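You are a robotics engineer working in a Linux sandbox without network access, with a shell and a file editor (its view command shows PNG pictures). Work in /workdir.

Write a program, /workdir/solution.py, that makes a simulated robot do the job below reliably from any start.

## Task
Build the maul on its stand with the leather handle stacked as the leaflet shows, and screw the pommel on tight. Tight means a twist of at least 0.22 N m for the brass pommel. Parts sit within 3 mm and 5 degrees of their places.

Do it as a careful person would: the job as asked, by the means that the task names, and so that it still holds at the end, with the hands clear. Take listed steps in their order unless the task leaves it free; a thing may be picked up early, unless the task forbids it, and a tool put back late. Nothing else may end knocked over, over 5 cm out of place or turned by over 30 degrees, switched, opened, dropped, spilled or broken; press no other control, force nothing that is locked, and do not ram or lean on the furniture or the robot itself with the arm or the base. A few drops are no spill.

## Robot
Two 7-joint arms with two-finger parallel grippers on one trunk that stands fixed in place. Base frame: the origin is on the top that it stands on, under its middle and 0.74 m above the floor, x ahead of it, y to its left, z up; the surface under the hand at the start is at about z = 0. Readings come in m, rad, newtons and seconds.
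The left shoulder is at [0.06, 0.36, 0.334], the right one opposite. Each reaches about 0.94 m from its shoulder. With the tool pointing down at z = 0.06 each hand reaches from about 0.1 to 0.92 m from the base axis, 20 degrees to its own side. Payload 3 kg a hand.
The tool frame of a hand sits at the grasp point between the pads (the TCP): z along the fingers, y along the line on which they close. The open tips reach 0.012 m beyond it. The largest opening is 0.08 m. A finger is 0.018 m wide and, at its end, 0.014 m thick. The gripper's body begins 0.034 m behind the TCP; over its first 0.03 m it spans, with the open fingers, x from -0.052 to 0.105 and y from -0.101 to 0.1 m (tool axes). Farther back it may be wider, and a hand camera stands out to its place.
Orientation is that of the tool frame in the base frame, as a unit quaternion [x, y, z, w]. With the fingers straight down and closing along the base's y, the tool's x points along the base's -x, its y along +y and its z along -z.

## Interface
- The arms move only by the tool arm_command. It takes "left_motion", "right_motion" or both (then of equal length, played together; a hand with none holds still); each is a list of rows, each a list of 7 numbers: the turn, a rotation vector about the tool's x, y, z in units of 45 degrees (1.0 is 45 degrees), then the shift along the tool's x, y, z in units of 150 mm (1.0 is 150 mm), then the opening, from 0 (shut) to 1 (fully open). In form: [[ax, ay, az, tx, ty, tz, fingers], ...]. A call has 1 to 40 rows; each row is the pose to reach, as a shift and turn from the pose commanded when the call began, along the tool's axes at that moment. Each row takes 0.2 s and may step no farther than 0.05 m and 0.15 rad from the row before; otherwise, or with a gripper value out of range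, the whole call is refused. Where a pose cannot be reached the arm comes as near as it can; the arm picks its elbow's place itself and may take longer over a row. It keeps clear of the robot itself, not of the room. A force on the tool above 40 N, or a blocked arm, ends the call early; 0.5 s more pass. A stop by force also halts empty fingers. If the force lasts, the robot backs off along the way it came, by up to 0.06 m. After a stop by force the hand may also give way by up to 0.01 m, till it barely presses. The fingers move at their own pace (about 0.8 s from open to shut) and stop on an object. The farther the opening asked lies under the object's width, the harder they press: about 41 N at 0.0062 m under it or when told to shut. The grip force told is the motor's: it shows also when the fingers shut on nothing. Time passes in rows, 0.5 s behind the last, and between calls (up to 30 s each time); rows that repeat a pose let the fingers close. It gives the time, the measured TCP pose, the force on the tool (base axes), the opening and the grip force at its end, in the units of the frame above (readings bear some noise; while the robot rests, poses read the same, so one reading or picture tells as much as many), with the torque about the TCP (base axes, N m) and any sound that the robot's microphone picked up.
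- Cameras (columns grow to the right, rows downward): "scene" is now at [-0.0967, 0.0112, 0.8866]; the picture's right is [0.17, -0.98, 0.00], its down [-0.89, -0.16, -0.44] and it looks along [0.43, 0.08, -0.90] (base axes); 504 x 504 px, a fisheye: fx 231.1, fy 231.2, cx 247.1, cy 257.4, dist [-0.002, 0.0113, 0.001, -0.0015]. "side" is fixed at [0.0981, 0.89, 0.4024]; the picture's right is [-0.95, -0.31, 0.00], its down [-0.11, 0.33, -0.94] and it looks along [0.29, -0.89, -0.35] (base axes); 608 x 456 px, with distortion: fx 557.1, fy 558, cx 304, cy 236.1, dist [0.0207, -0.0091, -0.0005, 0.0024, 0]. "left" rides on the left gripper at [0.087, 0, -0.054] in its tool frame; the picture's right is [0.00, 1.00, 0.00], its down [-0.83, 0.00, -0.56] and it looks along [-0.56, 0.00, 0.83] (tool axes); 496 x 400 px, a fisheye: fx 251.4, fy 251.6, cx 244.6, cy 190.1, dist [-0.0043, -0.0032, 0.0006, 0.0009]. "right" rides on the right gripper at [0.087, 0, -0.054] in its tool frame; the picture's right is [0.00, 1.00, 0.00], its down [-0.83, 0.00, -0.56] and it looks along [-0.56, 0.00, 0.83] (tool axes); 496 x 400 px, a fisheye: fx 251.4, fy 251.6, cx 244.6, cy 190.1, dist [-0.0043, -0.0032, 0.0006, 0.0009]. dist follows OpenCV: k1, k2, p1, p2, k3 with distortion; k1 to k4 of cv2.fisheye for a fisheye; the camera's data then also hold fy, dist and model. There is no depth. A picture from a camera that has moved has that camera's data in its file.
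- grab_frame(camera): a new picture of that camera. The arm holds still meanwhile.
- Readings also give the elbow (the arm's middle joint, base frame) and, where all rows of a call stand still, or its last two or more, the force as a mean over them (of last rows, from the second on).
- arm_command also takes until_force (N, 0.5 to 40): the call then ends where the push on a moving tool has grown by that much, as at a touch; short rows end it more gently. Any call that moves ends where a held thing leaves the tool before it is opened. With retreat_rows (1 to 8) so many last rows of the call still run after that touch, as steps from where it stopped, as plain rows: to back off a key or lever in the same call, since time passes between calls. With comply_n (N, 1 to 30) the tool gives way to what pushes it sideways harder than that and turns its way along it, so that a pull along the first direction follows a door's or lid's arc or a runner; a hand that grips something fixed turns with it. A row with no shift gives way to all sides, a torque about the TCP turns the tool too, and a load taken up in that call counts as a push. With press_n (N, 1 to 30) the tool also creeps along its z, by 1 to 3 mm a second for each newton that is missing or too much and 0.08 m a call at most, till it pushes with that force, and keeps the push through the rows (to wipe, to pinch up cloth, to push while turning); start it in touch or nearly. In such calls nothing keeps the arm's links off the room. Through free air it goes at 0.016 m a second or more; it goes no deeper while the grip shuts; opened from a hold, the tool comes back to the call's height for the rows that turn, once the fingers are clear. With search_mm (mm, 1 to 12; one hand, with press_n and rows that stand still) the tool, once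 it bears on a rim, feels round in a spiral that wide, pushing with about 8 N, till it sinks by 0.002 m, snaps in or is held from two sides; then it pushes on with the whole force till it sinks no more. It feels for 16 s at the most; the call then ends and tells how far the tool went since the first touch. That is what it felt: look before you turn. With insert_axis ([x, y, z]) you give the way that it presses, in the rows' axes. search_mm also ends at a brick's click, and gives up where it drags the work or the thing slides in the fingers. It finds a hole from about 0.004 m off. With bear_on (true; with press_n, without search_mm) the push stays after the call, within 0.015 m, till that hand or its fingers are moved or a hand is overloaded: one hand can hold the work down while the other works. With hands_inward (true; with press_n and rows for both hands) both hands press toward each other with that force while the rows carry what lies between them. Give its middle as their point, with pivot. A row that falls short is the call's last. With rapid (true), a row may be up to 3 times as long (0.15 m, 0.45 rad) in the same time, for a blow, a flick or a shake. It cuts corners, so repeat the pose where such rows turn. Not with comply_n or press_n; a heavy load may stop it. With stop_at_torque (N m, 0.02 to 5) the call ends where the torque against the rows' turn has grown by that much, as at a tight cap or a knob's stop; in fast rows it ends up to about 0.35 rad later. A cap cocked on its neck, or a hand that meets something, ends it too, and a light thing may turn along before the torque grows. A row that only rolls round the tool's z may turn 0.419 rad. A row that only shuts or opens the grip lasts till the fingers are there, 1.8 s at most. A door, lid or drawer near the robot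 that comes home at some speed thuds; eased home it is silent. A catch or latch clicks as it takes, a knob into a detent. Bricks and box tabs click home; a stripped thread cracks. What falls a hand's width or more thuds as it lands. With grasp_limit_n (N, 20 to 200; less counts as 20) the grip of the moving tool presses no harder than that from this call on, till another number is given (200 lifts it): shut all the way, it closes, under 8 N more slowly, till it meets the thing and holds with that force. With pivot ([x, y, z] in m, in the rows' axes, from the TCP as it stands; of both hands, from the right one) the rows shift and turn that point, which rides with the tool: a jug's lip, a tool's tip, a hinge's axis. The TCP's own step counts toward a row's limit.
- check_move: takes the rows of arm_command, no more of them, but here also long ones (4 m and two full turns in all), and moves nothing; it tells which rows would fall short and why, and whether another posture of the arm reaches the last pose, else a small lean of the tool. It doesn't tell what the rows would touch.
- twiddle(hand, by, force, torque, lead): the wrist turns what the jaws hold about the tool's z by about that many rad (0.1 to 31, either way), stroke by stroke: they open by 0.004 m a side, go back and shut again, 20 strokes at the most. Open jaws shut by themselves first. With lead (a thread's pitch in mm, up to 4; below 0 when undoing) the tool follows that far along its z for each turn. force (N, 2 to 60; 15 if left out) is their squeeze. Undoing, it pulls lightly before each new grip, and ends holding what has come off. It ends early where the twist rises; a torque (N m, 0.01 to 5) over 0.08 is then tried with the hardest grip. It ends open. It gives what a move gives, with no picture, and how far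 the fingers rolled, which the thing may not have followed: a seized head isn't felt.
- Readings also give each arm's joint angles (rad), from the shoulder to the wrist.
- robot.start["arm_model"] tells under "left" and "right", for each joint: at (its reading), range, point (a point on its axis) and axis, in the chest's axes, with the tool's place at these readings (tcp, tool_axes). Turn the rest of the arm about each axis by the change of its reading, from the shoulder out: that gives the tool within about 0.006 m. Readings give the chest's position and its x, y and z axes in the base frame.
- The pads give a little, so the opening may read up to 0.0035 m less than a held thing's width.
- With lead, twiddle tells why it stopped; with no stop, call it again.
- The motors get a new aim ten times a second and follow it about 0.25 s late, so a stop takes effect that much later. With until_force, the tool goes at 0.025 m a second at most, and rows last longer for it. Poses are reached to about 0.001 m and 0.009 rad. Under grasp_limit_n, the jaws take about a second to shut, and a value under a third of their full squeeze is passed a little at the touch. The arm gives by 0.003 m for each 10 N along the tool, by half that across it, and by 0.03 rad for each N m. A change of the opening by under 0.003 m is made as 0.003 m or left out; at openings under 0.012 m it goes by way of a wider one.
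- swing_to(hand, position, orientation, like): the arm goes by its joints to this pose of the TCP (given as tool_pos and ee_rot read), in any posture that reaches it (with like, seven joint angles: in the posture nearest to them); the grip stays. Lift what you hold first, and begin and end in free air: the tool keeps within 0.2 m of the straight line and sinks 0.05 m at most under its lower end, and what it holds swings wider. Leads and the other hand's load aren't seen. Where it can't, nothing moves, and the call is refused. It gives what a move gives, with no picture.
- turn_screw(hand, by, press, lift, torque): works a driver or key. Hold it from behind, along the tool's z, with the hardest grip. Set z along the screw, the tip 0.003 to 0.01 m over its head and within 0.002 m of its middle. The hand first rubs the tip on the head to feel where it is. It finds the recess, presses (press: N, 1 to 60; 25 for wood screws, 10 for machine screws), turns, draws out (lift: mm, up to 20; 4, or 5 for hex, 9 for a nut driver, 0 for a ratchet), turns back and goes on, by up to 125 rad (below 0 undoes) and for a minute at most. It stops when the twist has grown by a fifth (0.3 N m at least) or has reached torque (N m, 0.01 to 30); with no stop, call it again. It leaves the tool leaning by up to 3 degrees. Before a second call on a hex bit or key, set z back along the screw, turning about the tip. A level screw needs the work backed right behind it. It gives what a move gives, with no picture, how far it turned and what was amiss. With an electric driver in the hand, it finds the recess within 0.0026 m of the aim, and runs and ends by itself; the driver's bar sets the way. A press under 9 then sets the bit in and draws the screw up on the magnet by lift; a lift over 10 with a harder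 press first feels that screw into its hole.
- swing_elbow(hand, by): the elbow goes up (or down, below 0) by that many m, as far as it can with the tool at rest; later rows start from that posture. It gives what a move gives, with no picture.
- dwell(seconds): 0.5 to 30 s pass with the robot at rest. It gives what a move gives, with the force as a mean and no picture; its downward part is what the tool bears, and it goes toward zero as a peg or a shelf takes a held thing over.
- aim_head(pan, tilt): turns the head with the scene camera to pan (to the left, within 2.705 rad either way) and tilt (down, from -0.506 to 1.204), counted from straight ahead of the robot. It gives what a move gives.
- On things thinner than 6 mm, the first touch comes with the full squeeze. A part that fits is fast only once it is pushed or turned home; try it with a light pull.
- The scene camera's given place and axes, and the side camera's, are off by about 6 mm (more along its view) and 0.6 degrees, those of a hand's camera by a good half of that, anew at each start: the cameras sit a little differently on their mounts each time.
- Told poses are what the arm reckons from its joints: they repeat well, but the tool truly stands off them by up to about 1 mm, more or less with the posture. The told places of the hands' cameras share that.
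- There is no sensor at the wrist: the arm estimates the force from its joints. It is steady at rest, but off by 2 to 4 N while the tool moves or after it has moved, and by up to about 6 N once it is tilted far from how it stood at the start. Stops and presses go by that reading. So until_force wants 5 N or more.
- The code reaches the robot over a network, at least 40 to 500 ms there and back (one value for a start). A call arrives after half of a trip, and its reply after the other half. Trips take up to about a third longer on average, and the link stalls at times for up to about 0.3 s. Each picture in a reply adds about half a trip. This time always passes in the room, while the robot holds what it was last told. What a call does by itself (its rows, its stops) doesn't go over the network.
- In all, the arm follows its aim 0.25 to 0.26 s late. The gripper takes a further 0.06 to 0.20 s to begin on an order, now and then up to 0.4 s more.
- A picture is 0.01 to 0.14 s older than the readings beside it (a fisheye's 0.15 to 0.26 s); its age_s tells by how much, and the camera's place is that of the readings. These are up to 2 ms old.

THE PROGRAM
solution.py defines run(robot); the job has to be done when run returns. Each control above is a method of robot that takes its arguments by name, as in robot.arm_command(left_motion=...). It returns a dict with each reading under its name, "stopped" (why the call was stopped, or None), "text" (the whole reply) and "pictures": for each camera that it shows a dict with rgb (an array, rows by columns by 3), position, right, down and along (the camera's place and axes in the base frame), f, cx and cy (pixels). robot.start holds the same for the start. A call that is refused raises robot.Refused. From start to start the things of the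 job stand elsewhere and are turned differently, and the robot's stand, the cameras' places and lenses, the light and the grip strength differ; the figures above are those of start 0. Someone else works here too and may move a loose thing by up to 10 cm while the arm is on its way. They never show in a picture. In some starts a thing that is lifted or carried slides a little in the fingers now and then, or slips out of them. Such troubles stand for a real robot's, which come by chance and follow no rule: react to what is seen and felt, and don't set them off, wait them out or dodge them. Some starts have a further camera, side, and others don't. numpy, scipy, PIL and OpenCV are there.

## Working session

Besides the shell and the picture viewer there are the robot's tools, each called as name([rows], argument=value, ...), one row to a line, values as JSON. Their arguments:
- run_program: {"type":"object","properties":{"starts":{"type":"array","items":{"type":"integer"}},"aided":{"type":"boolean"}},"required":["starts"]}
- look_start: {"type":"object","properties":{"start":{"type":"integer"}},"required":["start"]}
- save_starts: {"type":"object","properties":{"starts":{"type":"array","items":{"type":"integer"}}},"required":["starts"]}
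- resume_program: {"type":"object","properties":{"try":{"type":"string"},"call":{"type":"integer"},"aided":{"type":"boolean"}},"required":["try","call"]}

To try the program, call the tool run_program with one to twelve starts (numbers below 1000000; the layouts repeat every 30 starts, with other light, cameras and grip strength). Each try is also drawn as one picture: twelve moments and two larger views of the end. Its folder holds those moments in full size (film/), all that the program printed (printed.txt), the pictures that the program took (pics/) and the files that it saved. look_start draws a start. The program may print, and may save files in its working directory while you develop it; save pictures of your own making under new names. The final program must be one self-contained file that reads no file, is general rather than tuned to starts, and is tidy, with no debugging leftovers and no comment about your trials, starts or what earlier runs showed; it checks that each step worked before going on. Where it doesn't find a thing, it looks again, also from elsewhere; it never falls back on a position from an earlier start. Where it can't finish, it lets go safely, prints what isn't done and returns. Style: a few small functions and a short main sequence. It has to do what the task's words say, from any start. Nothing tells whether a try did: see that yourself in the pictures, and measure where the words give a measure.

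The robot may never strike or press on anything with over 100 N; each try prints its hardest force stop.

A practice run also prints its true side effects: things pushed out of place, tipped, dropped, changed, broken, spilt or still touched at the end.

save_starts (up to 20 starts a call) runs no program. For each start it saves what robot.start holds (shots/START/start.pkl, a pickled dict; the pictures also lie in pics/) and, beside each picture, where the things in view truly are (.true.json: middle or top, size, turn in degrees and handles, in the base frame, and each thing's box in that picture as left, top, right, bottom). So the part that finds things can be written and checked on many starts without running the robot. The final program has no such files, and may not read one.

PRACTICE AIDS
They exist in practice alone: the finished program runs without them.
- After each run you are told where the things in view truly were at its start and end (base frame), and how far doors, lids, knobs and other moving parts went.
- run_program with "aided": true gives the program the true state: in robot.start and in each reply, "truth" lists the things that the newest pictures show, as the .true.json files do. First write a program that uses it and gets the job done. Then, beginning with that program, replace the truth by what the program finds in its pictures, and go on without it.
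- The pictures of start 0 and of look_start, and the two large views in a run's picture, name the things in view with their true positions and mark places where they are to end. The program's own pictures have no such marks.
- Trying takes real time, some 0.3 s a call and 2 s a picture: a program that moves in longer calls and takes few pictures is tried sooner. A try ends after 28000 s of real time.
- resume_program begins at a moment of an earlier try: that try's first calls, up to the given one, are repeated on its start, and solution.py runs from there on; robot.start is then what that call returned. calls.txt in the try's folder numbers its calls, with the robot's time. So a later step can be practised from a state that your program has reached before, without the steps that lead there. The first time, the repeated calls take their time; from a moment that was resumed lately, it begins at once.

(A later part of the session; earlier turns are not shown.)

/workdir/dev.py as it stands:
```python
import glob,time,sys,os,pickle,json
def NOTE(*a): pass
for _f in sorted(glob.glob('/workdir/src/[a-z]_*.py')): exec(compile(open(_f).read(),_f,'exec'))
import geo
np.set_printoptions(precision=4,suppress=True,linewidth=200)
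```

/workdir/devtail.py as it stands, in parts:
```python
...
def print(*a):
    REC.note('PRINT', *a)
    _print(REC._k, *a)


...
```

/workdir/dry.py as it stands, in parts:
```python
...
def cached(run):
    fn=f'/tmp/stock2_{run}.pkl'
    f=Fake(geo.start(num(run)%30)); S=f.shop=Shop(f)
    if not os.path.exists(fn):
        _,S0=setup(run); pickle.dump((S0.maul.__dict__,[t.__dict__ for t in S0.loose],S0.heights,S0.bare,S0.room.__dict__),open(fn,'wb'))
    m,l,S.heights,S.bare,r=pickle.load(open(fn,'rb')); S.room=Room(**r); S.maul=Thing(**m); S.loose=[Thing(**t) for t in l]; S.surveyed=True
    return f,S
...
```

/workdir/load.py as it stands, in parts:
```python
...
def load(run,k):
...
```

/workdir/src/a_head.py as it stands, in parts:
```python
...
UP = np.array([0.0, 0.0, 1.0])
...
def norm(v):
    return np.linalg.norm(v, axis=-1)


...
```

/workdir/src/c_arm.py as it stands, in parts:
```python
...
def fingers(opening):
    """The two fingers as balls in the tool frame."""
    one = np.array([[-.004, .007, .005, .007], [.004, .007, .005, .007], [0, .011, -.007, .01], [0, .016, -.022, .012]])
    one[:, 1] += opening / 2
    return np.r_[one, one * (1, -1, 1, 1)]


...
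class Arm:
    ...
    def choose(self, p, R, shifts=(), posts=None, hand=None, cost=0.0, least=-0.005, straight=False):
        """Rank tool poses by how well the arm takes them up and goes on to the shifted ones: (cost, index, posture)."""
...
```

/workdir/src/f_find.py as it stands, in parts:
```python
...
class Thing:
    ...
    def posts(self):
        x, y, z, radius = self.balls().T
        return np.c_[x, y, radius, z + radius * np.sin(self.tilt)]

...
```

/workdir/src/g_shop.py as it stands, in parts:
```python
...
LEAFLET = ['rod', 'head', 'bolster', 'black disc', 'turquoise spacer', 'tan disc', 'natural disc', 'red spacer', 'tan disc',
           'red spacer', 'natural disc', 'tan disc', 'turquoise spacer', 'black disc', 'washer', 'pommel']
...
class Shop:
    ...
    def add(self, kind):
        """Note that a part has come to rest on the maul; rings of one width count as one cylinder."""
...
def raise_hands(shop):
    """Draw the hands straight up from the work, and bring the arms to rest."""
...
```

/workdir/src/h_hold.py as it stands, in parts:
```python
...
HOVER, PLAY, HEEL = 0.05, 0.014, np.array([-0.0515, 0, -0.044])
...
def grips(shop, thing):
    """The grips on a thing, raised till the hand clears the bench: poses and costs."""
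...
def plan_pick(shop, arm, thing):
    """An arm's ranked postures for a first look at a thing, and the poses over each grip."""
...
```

run_program(starts=[205,206,207,208,209,210,211,212,218,226,227,234])

```text
start 205: the program ran to its end; ended at 660 s after 422 calls; force stops 0; side effects: none; picture: runs/039_start205/film.png
truly, at the start (base frame, m): maul stand middle [0.363, 0.022, 0.013], turned 14.0 degrees; maul rod middle [0.357, 0.311, 0.113], turned 153.0 degrees; maul head middle [0.386, 0.519, 0.041], turned -2.0 degrees; brass bolster middle [0.442, 0.38, 0.014], turned -73.0 degrees; black leather disc middle [0.177, -0.119, 0.006], turned 62.0 degrees; turquoise leather spacer middle [0.258, 0.394, 0.02], turned -90.0 degrees; tan leather disc middle [0.383, -0.185, 0.015], turned -25.0 degrees; natural leather disc middle [0.258, 0.254, 0.015], turned -90.0 degrees; red leather spacer middle [0.26, -0.13, 0.02], turned -90.0 degrees; tan leather disc middle [0.283, 0.498, 0.015], turned -4.0 degrees; red leather spacer middle [0.33, -0.34, 0.02], turned -90.0 degrees; natural leather disc middle [0.438, -0.185, 0.015], turned 84.0 degrees; tan leather disc middle [0.098, -0.228, 0.006], turned 73.0 degrees; turquoise leather spacer middle [0.33, -0.27, 0.02], turned -90.0 degrees; black leather disc middle [0.212, 0.515, 0.011], turned 172.0 degrees; steel washer middle [0.26, -0.2, 0.019], turned -90.0 degrees
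truly, at the end (base frame, m): maul stand middle [0.363, 0.022, 0.013], turned 14.0 degrees; maul rod middle [0.363, 0.022, 0.122], turned 137.0 degrees; maul head middle [0.363, 0.022, 0.062], turned -45.0 degrees; brass bolster middle [0.363, 0.022, 0.102], turned -100.0 degrees; black leather disc middle [0.362, 0.023, 0.206], turned 0.0 degrees; turquoise leather spacer middle [0.362, 0.023, 0.122], turned -92.0 degrees; tan leather disc middle [0.363, 0.023, 0.189], turned -13.0 degrees; natural leather disc middle [0.363, 0.023, 0.177], turned -64.0 degrees; red leather spacer middle [0.363, 0.023, 0.151], turned -154.0 degrees; tan leather disc middle [0.362, 0.023, 0.131], turned -62.0 degrees; red leather spacer middle [0.363, 0.023, 0.168], turned -80.0 degrees; natural leather disc middle [0.363, 0.023, 0.143], turned 100.0 degrees; tan leather disc middle [0.363, 0.023, 0.16], turned -6.0 degrees; turquoise leather spacer middle [0.363, 0.023, 0.197], turned -137.0 degrees; black leather disc middle [0.363, 0.022, 0.114], turned 37.0 degrees; steel washer middle [0.362, 0.023, 0.213], turned -90.0 degrees
The maul is built and its pommel is tight.

start 206: the program ran to its end; ended at 729 s after 420 calls; force stops 0; side effects: none; picture: runs/039_start206/film.png
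truly, at the start (base frame, m): maul stand middle [0.33, 0.049, 0.013], turned 113.0 degrees; maul rod middle [0.569, 0.508, 0.014], turned -85.0 degrees; maul head middle [0.226, 0.492, 0.044], turned -71.0 degrees; brass bolster middle [0.364, 0.331, 0.015], turned -127.0 degrees; black leather disc middle [0.146, -0.242, 0.006], turned 142.0 degrees; turquoise leather spacer middle [0.253, 0.422, 0.02], turned -90.0 degrees; tan leather disc middle [0.391, -0.095, 0.015], turned 149.0 degrees; natural leather disc middle [0.363, 0.402, 0.015], turned -77.0 degrees; red leather spacer middle [0.249, -0.143, 0.02], turned -87.0 degrees; tan leather disc middle [0.432, 0.402, 0.015], turned 100.0 degrees; red leather spacer middle [0.331, -0.348, 0.02], turned -87.0 degrees; natural leather disc middle [0.375, -0.227, 0.015], turned 75.0 degrees; tan leather disc middle [0.241, -0.358, 0.015], turned 173.0 degrees; turquoise leather spacer middle [0.327, -0.278, 0.02], turned -87.0 degrees; black leather disc middle [0.252, 0.352, 0.015], turned -90.0 degrees; steel washer middle [0.253, -0.213, 0.019], turned -87.0 degrees
truly, at the end (base frame, m): maul stand middle [0.33, 0.049, 0.013], turned 113.0 degrees; maul rod middle [0.33, 0.049, 0.122], turned 57.0 degrees; maul head middle [0.33, 0.049, 0.062], turned -120.0 degrees; brass bolster middle [0.33, 0.049, 0.102], turned -131.0 degrees; black leather disc middle [0.33, 0.049, 0.206], turned 63.0 degrees; turquoise leather spacer middle [0.33, 0.049, 0.122], turned -79.0 degrees; tan leather disc middle [0.33, 0.049, 0.189], turned -170.0 degrees; natural leather disc middle [0.33, 0.049, 0.143], turned -124.0 degrees; red leather spacer middle [0.33, 0.049, 0.151], turned -135.0 degrees; tan leather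 disc middle [0.33, 0.049, 0.131], turned 111.0 degrees; red leather spacer middle [0.329, 0.049, 0.168], turned -55.0 degrees; natural leather disc middle [0.33, 0.049, 0.177], turned 118.0 degrees; tan leather disc middle [0.33, 0.049, 0.16], turned 125.0 degrees; turquoise leather spacer middle [0.33, 0.049, 0.197], turned -76.0 degrees; black leather disc middle [0.33, 0.049, 0.114], turned -101.0 degrees; steel washer middle [0.33, 0.049, 0.213], turned -103.0 degrees
The maul is built and its pommel is tight.

start 207: the program ran to its end; ended at 781 s after 458 calls; force stops 0; side effects: none; picture: runs/039_start207/film.png
truly, at the start (base frame, m): maul stand middle [0.257, -0.024, 0.013], turned -31.0 degrees; maul rod middle [0.354, 0.391, 0.113], turned -123.0 degrees; maul head middle [0.398, 0.292, 0.041], turned 64.0 degrees; brass bolster middle [0.315, 0.198, 0.015], turned -6.0 degrees; black leather disc middle [0.033, -0.206, 0.006], turned 129.0 degrees; turquoise leather spacer middle [0.2, 0.36, 0.02], turned -87.0 degrees; tan leather disc middle [0.334, -0.419, 0.015], turned 2.0 degrees; natural leather disc middle [0.207, 0.22, 0.015], turned -87.0 degrees; red leather spacer middle [0.21, -0.18, 0.02], turned -90.0 degrees; tan leather disc middle [0.346, 0.465, 0.015], turned 37.0 degrees; red leather spacer middle [0.28, -0.39, 0.02], turned -90.0 degrees; natural leather disc middle [0.367, -0.177, 0.015], turned -81.0 degrees; tan leather disc middle [0.121, -0.22, 0.006], turned -29.0 degrees; turquoise leather spacer middle [0.28, -0.32, 0.02], turned -90.0 degrees; black leather disc middle [0.205, 0.444, 0.015], turned 37.0 degrees; steel washer middle [0.21, -0.25, 0.019], turned -90.0 degrees
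truly, at the end (base frame, m): maul stand middle [0.257, -0.024, 0.013], turned -31.0 degrees; maul rod middle [0.256, -0.025, 0.122], turned -150.0 degrees; maul head middle [0.257, -0.025, 0.062], turned 16.0 degrees; brass bolster middle [0.256, -0.024, 0.103], turned -52.0 degrees; black leather disc middle [0.033, -0.206, 0.006], turned 129.0 degrees; turquoise leather spacer middle [0.257, -0.024, 0.122], turned -103.0 degrees; tan leather disc middle [0.257, -0.025, 0.188], turned 35.0 degrees; natural leather disc middle [0.257, -0.025, 0.143], turned -55.0 degrees; red leather spacer middle [0.256, -0.025, 0.151], turned -82.0 degrees; tan leather disc middle [0.257, -0.025, 0.131], turned -7.0 degrees; red leather spacer middle [0.256, -0.024, 0.168], turned -62.0 degrees; natural leather disc middle [0.257, -0.025, 0.176], turned -86.0 degrees; tan leather disc middle [0.257, -0.025, 0.159], turned -90.0 degrees; turquoise leather spacer middle [0.256, -0.024, 0.197], turned -56.0 degrees; black leather disc middle [0.257, -0.025, 0.114], turned -8.0 degrees; steel washer middle [0.21, -0.25, 0.019], turned -90.0 degrees
the rod slipped out of the fingers; trying again
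the natural disc slipped out of the fingers; trying again
the right arm cannot get there; trying again
the right arm cannot get there; trying again
the right arm cannot get there; trying again
the right arm cannot get there
giving up. Not done: black disc, washer, pommel, tightening the pommel

start 208: the program ran to its end; ended at 630 s after 404 calls; force stops 0; side effects: none; picture: runs/039_start208/film.png
truly, at the start (base frame, m): maul stand middle [0.345, -0.02, 0.013], turned -73.0 degrees; maul rod middle [0.381, 0.372, 0.113], turned -123.0 degrees; maul head middle [0.381, 0.233, 0.044], turned -2.0 degrees; brass bolster middle [0.365, 0.17, 0.015], turned -90.0 degrees; black leather disc middle [0.209, -0.354, 0.013], turned -102.0 degrees; turquoise leather spacer middle [0.26, 0.31, 0.02], turned -90.0 degrees; tan leather disc middle [0.38, -0.401, 0.015], turned 81.0 degrees; natural leather disc middle [0.454, 0.278, 0.011], turned 88.0 degrees; red leather spacer middle [0.26, -0.227, 0.02], turned -93.0 degrees; tan leather disc middle [0.265, 0.412, 0.015], turned 22.0 degrees; red leather spacer middle [0.321, -0.44, 0.02], turned -93.0 degrees; natural leather disc middle [0.332, -0.193, 0.015], turned 30.0 degrees; tan leather disc middle [0.158, -0.26, 0.006], turned 75.0 degrees; turquoise leather spacer middle [0.324, -0.37, 0.02], turned -93.0 degrees; black leather disc middle [0.26, 0.24, 0.015], turned -90.0 degrees; steel washer middle [0.257, -0.297, 0.019], turned -93.0 degrees
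truly, at the end (base frame, m): maul stand middle [0.345, -0.02, 0.013], turned -73.0 degrees; maul rod middle [0.345, -0.02, 0.122], turned 170.0 degrees; maul head middle [0.345, -0.021, 0.062], turned 19.0 degrees; brass bolster middle [0.344, -0.021, 0.102], turned -114.0 degrees; black leather disc middle [0.345, -0.021, 0.206], turned -154.0 degrees; turquoise leather spacer middle [0.345, -0.021, 0.122], turned -68.0 degrees; tan leather disc middle [0.344, -0.021, 0.16], turned 73.0 degrees; natural leather disc middle [0.345, -0.021, 0.177], turned 110.0 degrees; red leather spacer middle [0.345, -0.021, 0.151], turned -117.0 degrees; tan leather disc middle [0.344, -0.021, 0.131], turned 15.0 degrees; red leather spacer middle [0.345, -0.021, 0.168], turned -41.0 degrees; natural leather disc middle [0.344, -0.021, 0.143], turned 51.0 degrees; tan leather disc middle [0.345, -0.021, 0.189], turned 22.0 degrees; turquoise leather spacer middle [0.345, -0.021, 0.197], turned -72.0 degrees; black leather disc middle [0.345, -0.02, 0.114], turned -42.0 degrees; steel washer middle [0.345, -0.021, 0.213], turned -70.0 degrees
The maul is built and its pommel is tight.

start 209: the program ran to its end; ended at 673 s after 409 calls; force stops 0; side effects: none; picture: runs/039_start209/film.png
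truly, at the start (base frame, m): maul stand middle [0.335, 0.014, 0.013], turned -64.0 degrees; maul rod middle [0.346, 0.516, 0.113], turned 14.0 degrees; maul head middle [0.363, 0.352, 0.044], turned -91.0 degrees; brass bolster middle [0.442, 0.394, 0.013], turned -103.0 degrees; black leather disc middle [0.097, -0.143, 0.006], turned -80.0 degrees; turquoise leather spacer middle [0.259, 0.419, 0.02], turned -91.0 degrees; tan leather disc middle [0.432, -0.305, 0.015], turned 105.0 degrees; natural leather disc middle [0.417, 0.263, 0.015], turned 138.0 degrees; red leather spacer middle [0.26, -0.13, 0.02], turned -90.0 degrees; tan leather disc middle [0.428, 0.325, 0.015], turned -118.0 degrees; red leather spacer middle [0.33, -0.34, 0.02], turned -90.0 degrees; natural leather disc middle [0.383, -0.121, 0.015], turned 122.0 degrees; tan leather disc middle [0.146, -0.209, 0.006], turned 180.0 degrees; turquoise leather spacer middle [0.33, -0.27, 0.02], turned -90.0 degrees; black leather disc middle [0.445, 0.496, 0.013], turned 84.0 degrees; steel washer middle [0.26, -0.2, 0.019], turned -90.0 degrees
truly, at the end (base frame, m): maul stand middle [0.335, 0.014, 0.013], turned -64.0 degrees; maul rod middle [0.335, 0.014, 0.122], turned -61.0 degrees; maul head middle [0.334, 0.014, 0.062], turned -136.0 degrees; brass bolster middle [0.335, 0.014, 0.102], turned -119.0 degrees; black leather disc middle [0.335, 0.013, 0.114], turned -108.0 degrees; turquoise leather spacer middle [0.335, 0.013, 0.122], turned -106.0 degrees; tan leather disc middle [0.335, 0.013, 0.131], turned 134.0 degrees; natural leather disc middle [0.335, 0.013, 0.177], turned 92.0 degrees; red leather spacer middle [0.335, 0.014, 0.168], turned -106.0 degrees; tan leather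 disc middle [0.335, 0.013, 0.189], turned -120.0 degrees; red leather spacer middle [0.335, 0.013, 0.151], turned -61.0 degrees; natural leather disc middle [0.335, 0.013, 0.143], turned 166.0 degrees; tan leather disc middle [0.335, 0.013, 0.16], turned 119.0 degrees; turquoise leather spacer middle [0.335, 0.013, 0.197], turned -106.0 degrees; black leather disc middle [0.335, 0.013, 0.206], turned 38.0 degrees; steel washer middle [0.335, 0.014, 0.213], turned -120.0 degrees
The maul is built and its pommel is tight.

start 210: the program ran to its end; ended at 751 s after 442 calls; force stops 0; side effects: none; picture: runs/039_start210/film.png
truly, at the start (base frame, m): maul stand middle [0.351, 0.009, 0.013], turned -153.0 degrees; maul rod middle [0.348, 0.41, 0.113], turned 13.0 degrees; maul head middle [0.396, 0.222, 0.044], turned 44.0 degrees; brass bolster middle [0.42, 0.302, 0.015], turned -80.0 degrees; black leather disc middle [0.161, -0.158, 0.006], turned 16.0 degrees; turquoise leather spacer middle [0.251, 0.349, 0.02], turned -91.0 degrees; tan leather disc middle [0.407, -0.202, 0.015], turned -15.0 degrees; natural leather disc middle [0.25, 0.209, 0.015], turned -91.0 degrees; red leather spacer middle [0.26, -0.18, 0.02], turned -90.0 degrees; tan leather disc middle [0.421, 0.403, 0.015], turned 78.0 degrees; red leather spacer middle [0.33, -0.39, 0.02], turned -90.0 degrees; natural leather disc middle [0.369, -0.15, 0.015], turned 174.0 degrees; tan leather disc middle [0.165, -0.251, 0.006], turned 180.0 degrees; turquoise leather spacer middle [0.33, -0.32, 0.02], turned -90.0 degrees; black leather disc middle [0.273, 0.414, 0.015], turned -57.0 degrees; steel washer middle [0.26, -0.25, 0.019], turned -90.0 degrees
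truly, at the end (base frame, m): maul stand middle [0.351, 0.009, 0.013], turned -153.0 degrees; maul rod middle [0.351, 0.009, 0.122], turned -30.0 degrees; maul head middle [0.351, 0.01, 0.062], turned 15.0 degrees; brass bolster middle [0.351, 0.009, 0.102], turned -109.0 degrees; black leather disc middle [0.352, 0.009, 0.114], turned -43.0 degrees; turquoise leather spacer middle [0.351, 0.009, 0.122], turned -45.0 degrees; tan leather disc middle [0.351, 0.009, 0.189], turned 18.0 degrees; natural leather disc middle [0.352, 0.009, 0.177], turned -72.0 degrees; red leather spacer middle [0.351, 0.009, 0.151], turned -127.0 degrees; tan leather disc middle [0.351, 0.009, 0.131], turned 48.0 degrees; red leather spacer middle [0.352, 0.009, 0.168], turned -72.0 degrees; natural leather disc middle [0.351, 0.009, 0.143], turned -142.0 degrees; tan leather disc middle [0.352, 0.009, 0.16], turned 152.0 degrees; turquoise leather spacer middle [0.351, 0.009, 0.197], turned -87.0 degrees; black leather disc middle [0.352, 0.009, 0.206], turned -98.0 degrees; steel washer middle [0.352, 0.009, 0.213], turned -98.0 degrees
the fingers did not get the tan disc; trying again
The maul is built and its pommel is tight.

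start 211: the program ran to its end; ended at 707 s after 402 calls; force stops 0; side effects: none; picture: runs/039_start211/film.png
truly, at the start (base frame, m): maul stand middle [0.33, 0.07, 0.013], turned 62.0 degrees; maul rod middle [0.416, 0.5, 0.113], turned -25.0 degrees; maul head middle [0.365, 0.345, 0.044], turned -90.0 degrees; brass bolster middle [0.443, 0.316, 0.014], turned -94.0 degrees; black leather disc middle [0.214, -0.241, 0.013], turned -90.0 degrees; turquoise leather spacer middle [0.26, 0.41, 0.02], turned -90.0 degrees; tan leather disc middle [0.354, -0.222, 0.015], turned 1.0 degrees; natural leather disc middle [0.3, 0.466, 0.015], turned 47.0 degrees; red leather spacer middle [0.26, -0.13, 0.02], turned -90.0 degrees; tan leather disc middle [0.29, 0.527, 0.012], turned -76.0 degrees; red leather spacer middle [0.33, -0.34, 0.02], turned -90.0 degrees; natural leather disc middle [0.398, -0.129, 0.015], turned 100.0 degrees; tan leather disc middle [0.144, -0.192, 0.006], turned 83.0 degrees; turquoise leather spacer middle [0.33, -0.27, 0.02], turned -90.0 degrees; black leather disc middle [0.435, 0.426, 0.015], turned 124.0 degrees; steel washer middle [0.26, -0.2, 0.019], turned -90.0 degrees
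truly, at the end (base frame, m): maul stand middle [0.33, 0.07, 0.013], turned 62.0 degrees; maul rod middle [0.33, 0.07, 0.122], turned -55.0 degrees; maul head middle [0.33, 0.07, 0.062], turned -143.0 degrees; brass bolster middle [0.33, 0.07, 0.102], turned -106.0 degrees; black leather disc middle [0.33, 0.07, 0.206], turned -69.0 degrees; turquoise leather spacer middle [0.33, 0.07, 0.122], turned -114.0 degrees; tan leather disc middle [0.33, 0.07, 0.16], turned -24.0 degrees; natural leather disc middle [0.33, 0.07, 0.143], turned 43.0 degrees; red leather spacer middle [0.33, 0.07, 0.151], turned -130.0 degrees; tan leather disc middle [0.33, 0.07, 0.131], turned -104.0 degrees; red leather spacer middle [0.33, 0.07, 0.168], turned -99.0 degrees; natural leather disc middle [0.329, 0.07, 0.177], turned 106.0 degrees; tan leather disc middle [0.329, 0.07, 0.189], turned -1.0 degrees; turquoise leather spacer middle [0.329, 0.07, 0.197], turned -84.0 degrees; black leather disc middle [0.33, 0.07, 0.114], turned 99.0 degrees; steel washer middle [0.329, 0.07, 0.213], turned -114.0 degrees
The maul is built and its pommel is tight.

start 212: the program ran to its end; ended at 725 s after 406 calls; force stops 0; side effects: none; picture: runs/039_start212/film.png
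truly, at the start (base frame, m): maul stand middle [0.322, 0.042, 0.013], turned -176.0 degrees; maul rod middle [0.331, 0.44, 0.113], turned 57.0 degrees; maul head middle [0.36, 0.353, 0.044], turned -91.0 degrees; brass bolster middle [0.392, 0.282, 0.015], turned -42.0 degrees; black leather disc middle [0.161, -0.138, 0.006], turned 103.0 degrees; turquoise leather spacer middle [0.255, 0.419, 0.02], turned -91.0 degrees; tan leather disc middle [0.416, -0.375, 0.015], turned 165.0 degrees; natural leather disc middle [0.254, 0.279, 0.015], turned -91.0 degrees; red leather spacer middle [0.26, -0.13, 0.02], turned -90.0 degrees; tan leather disc middle [0.422, 0.45, 0.015], turned 30.0 degrees; red leather spacer middle [0.33, -0.34, 0.02], turned -90.0 degrees; natural leather disc middle [0.365, -0.139, 0.015], turned 149.0 degrees; tan leather disc middle [0.17, -0.21, 0.006], turned -81.0 degrees; turquoise leather spacer middle [0.33, -0.27, 0.02], turned -90.0 degrees; black leather disc middle [0.22, 0.495, 0.015], turned -16.0 degrees; steel washer middle [0.26, -0.2, 0.019], turned -90.0 degrees
truly, at the end (base frame, m): maul stand middle [0.322, 0.042, 0.013], turned -176.0 degrees; maul rod middle [0.322, 0.042, 0.122], turned 7.0 degrees; maul head middle [0.322, 0.041, 0.062], turned -128.0 degrees; brass bolster middle [0.322, 0.041, 0.102], turned -18.0 degrees; black leather disc middle [0.322, 0.042, 0.114], turned 87.0 degrees; turquoise leather spacer middle [0.322, 0.041, 0.122], turned -98.0 degrees; tan leather disc middle [0.322, 0.041, 0.131], turned -172.0 degrees; natural leather disc middle [0.322, 0.041, 0.177], turned -66.0 degrees; red leather spacer middle [0.322, 0.041, 0.151], turned -128.0 degrees; tan leather disc middle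 [0.322, 0.041, 0.189], turned 23.0 degrees; red leather spacer middle [0.322, 0.041, 0.168], turned -69.0 degrees; natural leather disc middle [0.322, 0.041, 0.143], turned 172.0 degrees; tan leather disc middle [0.322, 0.041, 0.16], turned -133.0 degrees; turquoise leather spacer middle [0.322, 0.041, 0.197], turned -112.0 degrees; black leather disc middle [0.322, 0.041, 0.206], turned -22.0 degrees; steel washer middle [0.322, 0.041, 0.213], turned -112.0 degrees
The maul is built and its pommel is tight.

start 218: the program ran to its end; ended at 938 s after 563 calls; force stops 0; side effects: none; picture: runs/039_start218/film.png
truly, at the start (base frame, m): maul stand middle [0.353, 0.069, 0.013], turned -118.0 degrees; maul rod middle [0.581, 0.376, 0.014], turned -3.0 degrees; maul head middle [0.34, 0.49, 0.044], turned 21.0 degrees; brass bolster middle [0.373, 0.411, 0.015], turned -47.0 degrees; black leather disc middle [0.132, -0.251, 0.006], turned 167.0 degrees; turquoise leather spacer middle [0.26, 0.41, 0.02], turned -90.0 degrees; tan leather disc middle [0.39, -0.121, 0.015], turned -137.0 degrees; natural leather disc middle [0.362, 0.326, 0.015], turned 81.0 degrees; red leather spacer middle [0.26, -0.13, 0.02], turned -90.0 degrees; tan leather disc middle [0.387, 0.241, 0.015], turned -166.0 degrees; red leather spacer middle [0.33, -0.34, 0.02], turned -90.0 degrees; natural leather disc middle [0.446, -0.21, 0.013], turned 159.0 degrees; tan leather disc middle [0.261, -0.283, 0.015], turned -123.0 degrees; turquoise leather spacer middle [0.33, -0.27, 0.02], turned -90.0 degrees; black leather disc middle [0.207, 0.423, 0.011], turned -179.0 degrees; steel washer middle [0.26, -0.2, 0.019], turned -90.0 degrees
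truly, at the end (base frame, m): maul stand middle [0.353, 0.069, 0.013], turned -118.0 degrees; maul rod middle [0.353, 0.069, 0.122], turned -175.0 degrees; maul head middle [0.353, 0.069, 0.062], turned -6.0 degrees; brass bolster middle [0.353, 0.069, 0.102], turned -77.0 degrees; black leather disc middle [0.352, 0.069, 0.206], turned 77.0 degrees; turquoise leather spacer middle [0.353, 0.07, 0.122], turned -77.0 degrees; tan leather disc middle [0.353, 0.069, 0.16], turned -131.0 degrees; natural leather disc middle [0.353, 0.069, 0.143], turned 84.0 degrees; red leather spacer middle [0.353, 0.069, 0.151], turned -131.0 degrees; tan leather disc middle [0.352, 0.069, 0.131], turned -126.0 degrees; red leather spacer middle [0.353, 0.069, 0.168], turned -55.0 degrees; natural leather disc middle [0.353, 0.069, 0.177], turned 80.0 degrees; tan leather disc middle [0.352, 0.069, 0.189], turned -177.0 degrees; turquoise leather spacer middle [0.352, 0.069, 0.197], turned -101.0 degrees; black leather disc middle [0.353, 0.069, 0.114], turned 103.0 degrees; steel washer middle [0.352, 0.069, 0.213], turned -101.0 degrees
the rod slipped out of the fingers; trying again
the rod slipped out of the fingers; trying again
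The maul is built and its pommel is tight.

start 226: the program ran to its end; ended at 979 s after 514 calls; force stops 0; side effects: none; picture: runs/039_start226/film.png
truly, at the start (base frame, m): maul stand middle [0.341, 0.091, 0.013], turned -82.0 degrees; maul rod middle [0.325, 0.712, -0.015], turned 163.0 degrees; maul head middle [0.407, 0.36, 0.044], turned 73.0 degrees; brass bolster middle [0.398, 0.505, 0.015], turned -85.0 degrees; black leather disc middle [0.091, -0.139, 0.006], turned -20.0 degrees; turquoise leather spacer middle [0.258, 0.421, 0.02], turned -90.0 degrees; tan leather disc middle [0.401, -0.162, 0.015], turned 21.0 degrees; natural leather disc middle [0.41, 0.283, 0.015], turned 147.0 degrees; red leather spacer middle [0.26, -0.13, 0.02], turned -90.0 degrees; tan leather disc middle [0.206, 0.497, 0.011], turned -76.0 degrees; red leather spacer middle [0.33, -0.34, 0.02], turned -90.0 degrees; natural leather disc middle [0.301, -0.388, 0.012], turned 101.0 degrees; tan leather disc middle [0.117, -0.222, 0.006], turned 30.0 degrees; turquoise leather spacer middle [0.33, -0.27, 0.02], turned -90.0 degrees; black leather disc middle [0.258, 0.351, 0.015], turned -90.0 degrees; steel washer middle [0.26, -0.2, 0.019], turned -90.0 degrees
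truly, at the end (base frame, m): maul stand middle [0.341, 0.091, 0.013], turned -83.0 degrees; maul rod middle [0.341, 0.091, 0.122], turned 161.0 degrees; maul head middle [0.341, 0.091, 0.062], turned 53.0 degrees; brass bolster middle [0.34, 0.091, 0.102], turned -170.0 degrees; black leather disc middle [0.34, 0.091, 0.206], turned -93.0 degrees; turquoise leather spacer middle [0.341, 0.091, 0.122], turned -88.0 degrees; tan leather disc middle [0.34, 0.091, 0.16], turned 36.0 degrees; natural leather disc middle [0.34, 0.091, 0.143], turned 136.0 degrees; red leather spacer middle [0.341, 0.091, 0.151], turned -139.0 degrees; tan leather disc middle [0.341, 0.091, 0.131], turned -118.0 degrees; red leather spacer middle [0.34, 0.091, 0.168], turned -117.0 degrees; natural leather disc middle [0.34, 0.091, 0.177], turned 27.0 degrees; tan leather disc middle [0.341, 0.091, 0.189], turned -57.0 degrees; turquoise leather spacer middle [0.34, 0.092, 0.197], turned -117.0 degrees; black leather disc middle [0.341, 0.091, 0.114], turned -88.0 degrees; steel washer middle [0.34, 0.091, 0.213], turned -133.0 degrees
the rod is not where it was; trying again
the bolster slipped out of the fingers; trying again
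The maul is built and its pommel is tight.

start 227: the program ran to its end; ended at 784 s after 453 calls; force stops 0; side effects: none; picture: runs/039_start227/film.png
truly, at the start (base frame, m): maul stand middle [0.277, 0.024, 0.013], turned -30.0 degrees; maul rod middle [0.273, 0.673, 0.002], turned 91.0 degrees; maul head middle [0.388, 0.39, 0.044], turned -177.0 degrees; brass bolster middle [0.339, 0.255, 0.015], turned 23.0 degrees; black leather disc middle [0.1, -0.135, 0.006], turned 44.0 degrees; turquoise leather spacer middle [0.212, 0.424, 0.02], turned -91.0 degrees; tan leather disc middle [0.388, -0.31, 0.015], turned 71.0 degrees; natural leather disc middle [0.21, 0.284, 0.015], turned -91.0 degrees; red leather spacer middle [0.21, -0.13, 0.02], turned -90.0 degrees; tan leather disc middle [0.26, 0.438, 0.015], turned -11.0 degrees; red leather spacer middle [0.28, -0.34, 0.02], turned -90.0 degrees; natural leather disc middle [0.359, -0.102, 0.015], turned 121.0 degrees; tan leather disc middle [0.207, -0.312, 0.015], turned 98.0 degrees; turquoise leather spacer middle [0.28, -0.27, 0.02], turned -90.0 degrees; black leather disc middle [0.347, 0.503, 0.015], turned -159.0 degrees; steel washer middle [0.21, -0.2, 0.019], turned -90.0 degrees
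truly, at the end (base frame, m): maul stand middle [0.277, 0.024, 0.013], turned -30.0 degrees; maul rod middle [0.277, 0.024, 0.122], turned -26.0 degrees; maul head middle [0.277, 0.024, 0.062], turned 171.0 degrees; brass bolster middle [0.277, 0.024, 0.102], turned 29.0 degrees; black leather disc middle [0.276, 0.024, 0.206], turned 33.0 degrees; turquoise leather spacer middle [0.276, 0.024, 0.122], turned -132.0 degrees; tan leather disc middle [0.277, 0.024, 0.189], turned 75.0 degrees; natural leather disc middle [0.277, 0.024, 0.177], turned -57.0 degrees; red leather spacer middle [0.277, 0.024, 0.151], turned -102.0 degrees; tan leather disc middle [0.277, 0.024, 0.131], turned -95.0 degrees; red leather spacer middle [0.277, 0.024, 0.168], turned -57.0 degrees; natural leather disc middle [0.277, 0.024, 0.143], turned -150.0 degrees; tan leather disc middle [0.277, 0.024, 0.16], turned 42.0 degrees; turquoise leather spacer middle [0.277, 0.024, 0.197], turned -72.0 degrees; black leather disc middle [0.277, 0.024, 0.114], turned 119.0 degrees; steel washer middle [0.276, 0.024, 0.213], turned -117.0 degrees
The maul is built and its pommel is tight.

start 234: the program ran to its end; ended at 878 s after 445 calls; force stops 0; side effects: none; picture: runs/039_start234/film.png
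truly, at the start (base frame, m): maul stand middle [0.356, 0.008, 0.013], turned 160.0 degrees; maul rod middle [0.362, 0.631, 0.0], turned 5.0 degrees; maul head middle [0.367, 0.258, 0.044], turned 117.0 degrees; brass bolster middle [0.453, 0.304, 0.011], turned -123.0 degrees; black leather disc middle [0.206, -0.381, 0.011], turned -64.0 degrees; turquoise leather spacer middle [0.26, 0.36, 0.02], turned -90.0 degrees; tan leather disc middle [0.348, -0.182, 0.015], turned -22.0 degrees; natural leather disc middle [0.26, 0.22, 0.015], turned -90.0 degrees; red leather spacer middle [0.26, -0.18, 0.02], turned -90.0 degrees; tan leather disc middle [0.368, 0.362, 0.015], turned 132.0 degrees; red leather spacer middle [0.33, -0.39, 0.02], turned -90.0 degrees; natural leather disc middle [0.382, -0.32, 0.015], turned 80.0 degrees; tan leather disc middle [0.193, -0.236, 0.006], turned -141.0 degrees; turquoise leather spacer middle [0.33, -0.32, 0.02], turned -90.0 degrees; black leather disc middle [0.438, 0.413, 0.015], turned -166.0 degrees; steel washer middle [0.26, -0.25, 0.019], turned -90.0 degrees
truly, at the end (base frame, m): maul stand middle [0.356, 0.008, 0.013], turned 158.0 degrees; maul rod middle [0.356, 0.008, 0.122], turned 102.0 degrees; maul head middle [0.356, 0.007, 0.062], turned 84.0 degrees; brass bolster middle [0.356, 0.008, 0.102], turned -170.0 degrees; black leather disc middle [0.356, 0.008, 0.206], turned 38.0 degrees; turquoise leather spacer middle [0.356, 0.007, 0.197], turned -78.0 degrees; tan leather disc middle [0.356, 0.008, 0.131], turned 19.0 degrees; natural leather disc middle [0.356, 0.007, 0.143], turned -78.0 degrees; red leather spacer middle [0.356, 0.008, 0.151], turned -108.0 degrees; tan leather disc middle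 [0.356, 0.007, 0.189], turned 114.0 degrees; red leather spacer middle [0.356, 0.008, 0.168], turned -79.0 degrees; natural leather disc middle [0.356, 0.007, 0.177], turned 106.0 degrees; tan leather disc middle [0.356, 0.007, 0.16], turned -173.0 degrees; turquoise leather spacer middle [0.356, 0.008, 0.122], turned -96.0 degrees; black leather disc middle [0.356, 0.008, 0.114], turned 144.0 degrees; steel washer middle [0.356, 0.008, 0.213], turned -108.0 degrees
The maul is built and its pommel is tight.
```

View /workdir/runs/039_start207/film.png

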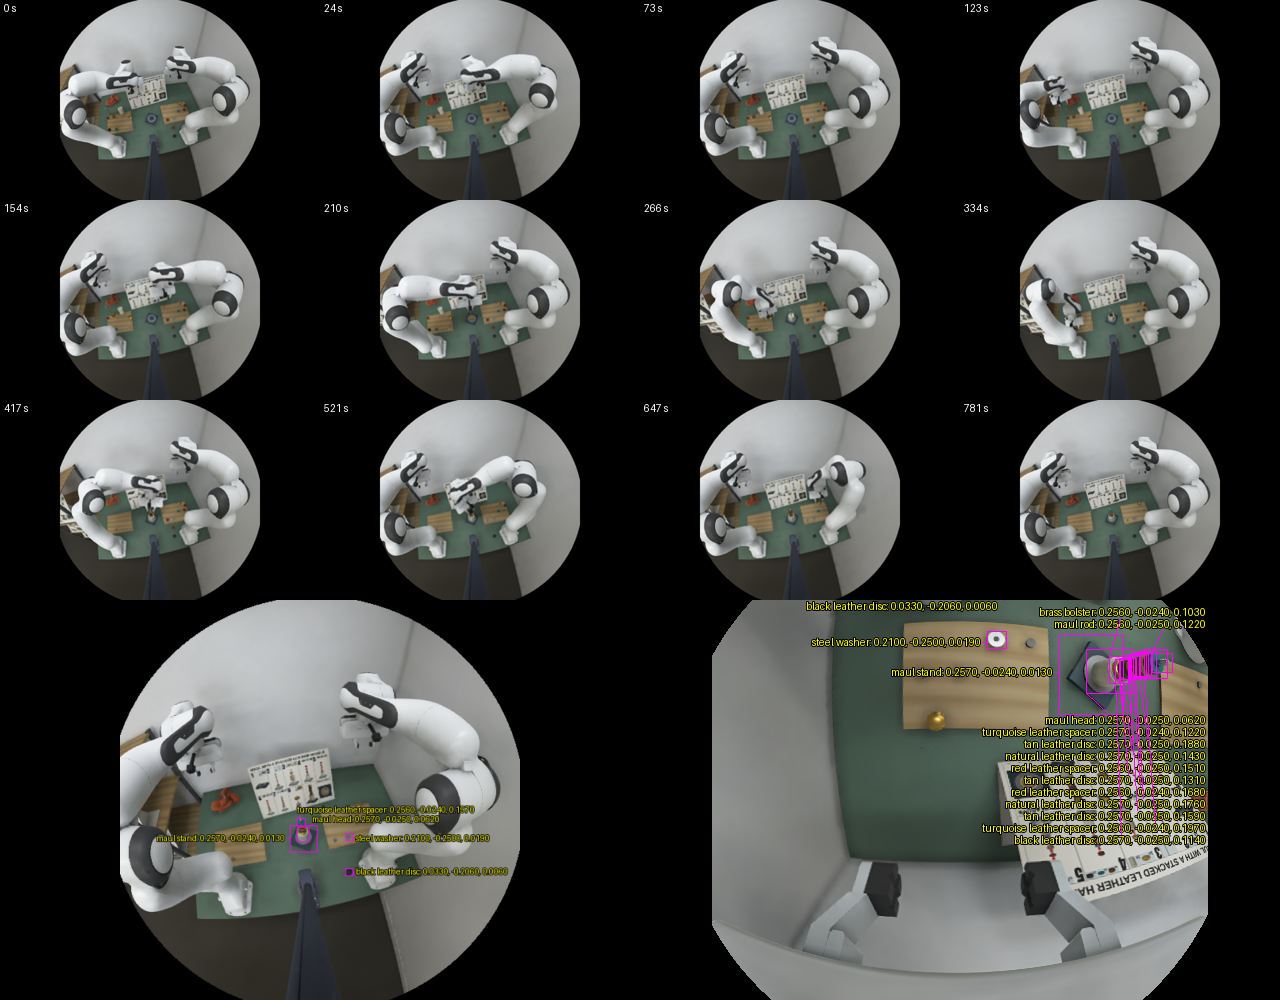

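```bash
cd /workdir; ls runs | grep -E "start(27|57|87|117|147|177|207)$"; ls runs/039_start207 runs/039_start207/pics | head -30; tail -60 runs/039_start207/calls.txt | cut -c1-150; python - <<'EOF'
import json,glob
for n in range(30):
    fs=glob.glob(f'/workdir/shots/{n}/pics/*scene*.true.json')
    if not fs: continue
    t=json.load(open(fs[0]))
    th=t if isinstance(t,list) else t.get('things',t)
    print(n,[(x['name'][:5],[round(v,3) for v in x['centre'][:2]]) for x in th if 'disc' in x['name'] and x['centre'][0]<0.15])
EOF
```

```text
025_start57
039_start207
runs/039_start207:
calls.txt
film
film.png
pics
printed.txt
solution.py

runs/039_start207/pics:
000_left.json
000_left.png
000_right.json
000_right.png
000_scene.json
000_scene.png
000_side.json
000_side.png
006_left.json
006_left.png
009_left.json
009_left.png
013_left.json
013_left.png
018_right.json
018_right.png
021_right.json
021_right.png
025_right.json
025_right.png
028_right.json
399 686.6 s swing_to
400 687.9 s swing_to
401 689.1 s dwell
402 689.4 s grab_frame
403 692.1 s swing_to
404 693.3 s dwell
405 693.5 s grab_frame
406 695.6 s swing_to
407 696.8 s dwell
408 697.0 s grab_frame
409 700.1 s swing_to
410 701.4 s dwell
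411 701.5 s grab_frame
412 711.3 s swing_to
413 713.2 s swing_to
414 714.4 s dwell
415 714.6 s grab_frame
416 716.5 s swing_to
417 717.6 s dwell
418 717.8 s grab_frame
419 720.3 s swing_to
420 721.5 s dwell
421 721.7 s grab_frame
422 723.5 s swing_to
423 725.0 s swing_to
424 726.2 s dwell
425 726.4 s grab_frame
426 728.6 s swing_to
427 729.8 s dwell
428 730.0 s grab_frame
429 732.2 s swing_to
430 733.4 s dwell
431 733.6 s grab_frame
432 735.4 s swing_to
433 736.6 s dwell
434 736.8 s grab_frame
435 745.6 s swing_to
436 747.2 s swing_to
437 748.4 s dwell
438 748.6 s grab_frame
439 750.1 s swing_to
440 751.3 s dwell
441 751.5 s grab_frame
442 753.9 s swing_to
443 755.0 s dwell
444 755.2 s grab_frame
445 756.8 s swing_to
446 758.2 s swing_to
447 759.4 s dwell
448 759.6 s grab_frame
449 761.7 s swing_to
450 762.9 s dwell
451 763.1 s grab_frame
452 766.1 s swing_to
453 767.3 s dwell
454 767.5 s grab_frame
455 770.1 s swing_to
456 771.3 s dwell
457 771.5 s grab_frame
458 781.1 s swing_to
0 []
1 [('tan l', [0.144, -0.192])]
2 []
3 [('black', [0.149, -0.199])]
4 []
5 []
6 []
7 []
8 [('black', [0.132, -0.251])]
9 [('tan l', [0.121, -0.238])]
10 []
11 [('tan l', [0.132, -0.108])]
12 [('black', [0.112, -0.229])]
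13 []
14 [('tan l', [0.119, -0.244])]
15 [('tan l', [0.123, -0.214])]
16 [('black', [0.091, -0.139]), ('tan l', [0.117, -0.222])]
17 [('black', [0.1, -0.135])]
18 []
19 []
20 [('tan l', [0.113, -0.234])]
21 [('tan l', [0.127, -0.116])]
22 [('black', [0.133, -0.235])]
23 []
24 []
25 [('tan l', [0.098, -0.228])]
26 [('black', [0.146, -0.242])]
27 [('black', [0.033, -0.206]), ('tan l', [0.121, -0.22])]
28 []
29 [('black', [0.097, -0.143]), ('tan l', [0.146, -0.209])]
```

```bash
cd /workdir && ls runs/025_start57; grep -n "STEP\|PRINT" runs/025_start57/log.txt | tail -30; timeout 500 python dry.py 27
```

```text
all.pkl
calls.txt
crops
film
film.png
log.txt
pics
printed.txt
rec
solution.py
state
1:STEP 0 prepare
35:STEP 31 build_on rod
59:STEP 49 build_on head
84:STEP 68 build_on bolster
107:STEP 85 build_on black disc
115:PRINT the black disc is not where it was; trying again
157:STEP 127 build_on turquoise spacer
180:STEP 144 build_on tan disc
209:STEP 167 build_on natural disc
234:STEP 186 build_on red spacer
257:STEP 203 build_on tan disc
280:STEP 220 build_on red spacer
305:STEP 239 build_on natural disc
330:STEP 258 build_on tan disc
355:STEP 277 build_on turquoise spacer
380:STEP 296 build_on black disc
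405:STEP 315 build_on washer
430:STEP 334 build_on pommel
453:STEP 351 tighten
496:PRINT The maul is built and its pommel is tight.
27 rodL29 blaR54 redR48 tanR48 natL47 turL54 blaL47 wasR47 swings 64 18s
```

```bash
cd /workdir && grep -n "seen black" runs/025_start57/log.txt | cut -c1-200; cat > q8.py <<'EOF'
from dry import *
f,S=cached('025_start57'); raise_hands(S)
t=[t for t in S.loose if t.kind=='black disc' and t.p[0]<0.1][0]
print(t.p,S.maul.p,[ (x.kind,x.p.round(3)) for x in S.loose if norm(x.p-t.p)<0.2])
def rep(tag):
    for arm in S.arms:
        c,h,R=plan_pick(S,arm,t)
        print(tag,arm.side,len(R),len(c),[(round(x[0],1),int(np.degrees(np.arccos(-R[x[1]][2,2]))),int(np.degrees(np.arctan2(-R[x[1]][1,0],-R[x[1]][0,0])))) for x in c[:6]])
rep('start')
for k in LEAFLET[:13]:
    S.add(k)
    c=[x for x in S.loose if x.kind==k and x is not t]
    if c: S.loose.remove(c[0])
    if k in('rod','bolster','turquoise spacer'): rep(k)
print([ (x.kind,x.p.round(3)) for x in S.loose])
p0=t.p.copy()
for d in [(.003,0,0),(-.003,0,0),(0,.003,0),(0,-.003,0),(-.003,-.003,0)]:
    t.p=p0+d; rep(d)
EOF
python q8.py
```

```text
114:   NOTE 91 seen black disc [black disc p[ 0.0337 -0.2059 -0.0005] tilt0.1 sc0.35 err[-2.7 99.9  0.6]] [black disc p[ 0.0324 -0.2072 -0.0001] tilt0.0 sc0.91 err[ -1.4 101.2   0.2]] 0.047
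137:   NOTE 112 seen black disc [black disc p[ 0.0316 -0.1054  0.0005] tilt0.2 sc0.56 err[-0.6 -0.6 -0.4]] [black disc p[ 0.0304 -0.1069 -0.0001] tilt0.1 sc0.97 err[0.6 0.9 0.2]] 0.48
386:   NOTE 301 seen black disc [black disc p[0.2057 0.445  0.0099] tilt0.2 sc0.55 err[-0.7 -1.  -0.8]] [black disc p[0.2051 0.4452 0.0097] tilt0.1 sc0.88 err[-0.1 -1.2 -0.6]] 0.528
[ 0.0324 -0.2072 -0.0001] [ 0.2562 -0.0243  0.    ] [('red spacer', array([ 0.21 , -0.18 ,  0.017])), ('tan disc', array([ 0.12 , -0.221, -0.   ])), ('black disc', array([ 0.032, -0.207, -0.   ])), ('washer', array([ 0.21 , -0.251,  0.018]))]
start left 144 26 [(np.float64(5.4), 54, 45), (np.float64(6.9), 54, 45), (np.float64(8.2), 54, 45), (np.float64(8.3), 54, 45), (np.float64(8.5), 54, 45), (np.float64(8.7), 54, 45)]
start right 144 19 [(np.float64(4.3), 54, 45), (np.float64(4.5), 54, 45), (np.float64(4.5), 54, 45), (np.float64(4.6), 54, 45), (np.float64(4.6), 54, 45), (np.float64(4.6), 54, 45)]
rod left 144 0 []
rod right 144 9 [(np.float64(9.1), 47, 45), (np.float64(9.3), 47, 45), (np.float64(9.3), 47, 45), (np.float64(9.3), 47, 45), (np.float64(9.4), 47, 45), (np.float64(9.6), 47, 45)]
bolster left 144 0 []
bolster right 144 9 [(np.float64(9.1), 47, 45), (np.float64(9.3), 47, 45), (np.float64(9.3), 47, 45), (np.float64(9.3), 47, 45), (np.float64(9.4), 47, 45), (np.float64(9.6), 47, 45)]
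turquoise spacer left 144 0 []
turquoise spacer right 144 9 [(np.float64(9.1), 47, 45), (np.float64(9.3), 47, 45), (np.float64(9.3), 47, 45), (np.float64(9.3), 47, 45), (np.float64(9.4), 47, 45), (np.float64(9.6), 47, 45)]
turquoise spacer left 144 0 []
turquoise spacer right 144 0 []
[('pommel', array([ 0.375, -0.365,  0.009])), ('black disc', array([ 0.032, -0.207, -0.   ])), ('washer', array([ 0.21 , -0.251,  0.018]))]
(0.003, 0, 0) left 144 0 []
(0.003, 0, 0) right 144 0 []
(-0.003, 0, 0) left 144 0 []
(-0.003, 0, 0) right 144 0 []
(0, 0.003, 0) left 144 0 []
(0, 0.003, 0) right 144 0 []
(0, -0.003, 0) left 144 0 []
(0, -0.003, 0) right 144 0 []
(-0.003, -0.003, 0) left 144 0 []
(-0.003, -0.003, 0) right 144 0 []
```

```bash
cd /workdir && cat > q8.py <<'EOF'
from dry import *
f,S=cached('025_start57'); raise_hands(S)
t=[t for t in S.loose if t.kind=='black disc' and t.p[0]<0.1][0]
for k in LEAFLET[:13]:
    S.add(k)
    c=[x for x in S.loose if x.kind==k and x is not t]
    if c: S.loose.remove(c[0])
def desc(c,R): 
    seen={}
    for x in c: seen.setdefault((int(round(np.degrees(np.arccos(-R[x[1]][2,2])))),int(round(np.degrees(np.arctan2(-R[x[1]][1,0],-R[x[1]][0,0]))))),round(float(x[0]),1))
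    return seen
for fine in (15,5):
  dev.YAWS=np.radians(np.arange(-180,180,fine))
  for arm in S.arms:
    p,R,cost=grips(S,t); hover=p-HOVER*R[...,2]
    print(fine,arm.side,'grip only',desc(arm.choose(p,R,[],S.posts(t),fingers(t.width+PLAY),cost),R))
    print(fine,arm.side,'hover',desc(arm.choose(hover,R,[p-hover],S.posts(t),fingers(t.width+PLAY),cost),R))
    for nm,off in (('up',0.05*UP),('x',np.array([.055,0,.03])),('-y',np.array([0.02,-.04,.04])),('+y',np.array([-.03,.03,.04]))):
        a=hover+off
        print(fine,arm.side,nm,desc(arm.choose(a,R,[hover-a,p-a],S.posts(t),fingers(t.width+PLAY),cost),R))
EOF
python q8.py
```

```text
15 left grip only {(55, 45): 4.8, (48, 45): 8.0}
15 left hover {}
15 left up {}
15 left x {}
15 left -y {(48, 45): 12.3}
15 left +y {}
15 right grip only {(55, 45): 4.4, (55, 60): 6.8, (48, 45): 8.1}
15 right hover {}
15 right up {}
15 right x {}
15 right -y {}
15 right +y {}
5 left grip only {(55, 45): 4.8, (55, 50): 5.0, (55, 40): 7.4, (48, 45): 8.0, (48, 50): 8.7}
5 left hover {}
5 left up {}
5 left x {}
5 left -y {(48, 45): 12.3}
5 left +y {}
5 right grip only {(55, 70): 4.2, (55, 50): 4.4, (55, 45): 4.4, (55, 55): 6.0, (55, 65): 6.2, (55, 60): 6.8, (55, 40): 7.2, (48, 45): 8.1, (48, 50): 8.6, (48, 55): 8.9}
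5 right hover {}
5 right up {}
5 right x {}
5 right -y {}
5 right +y {}
```

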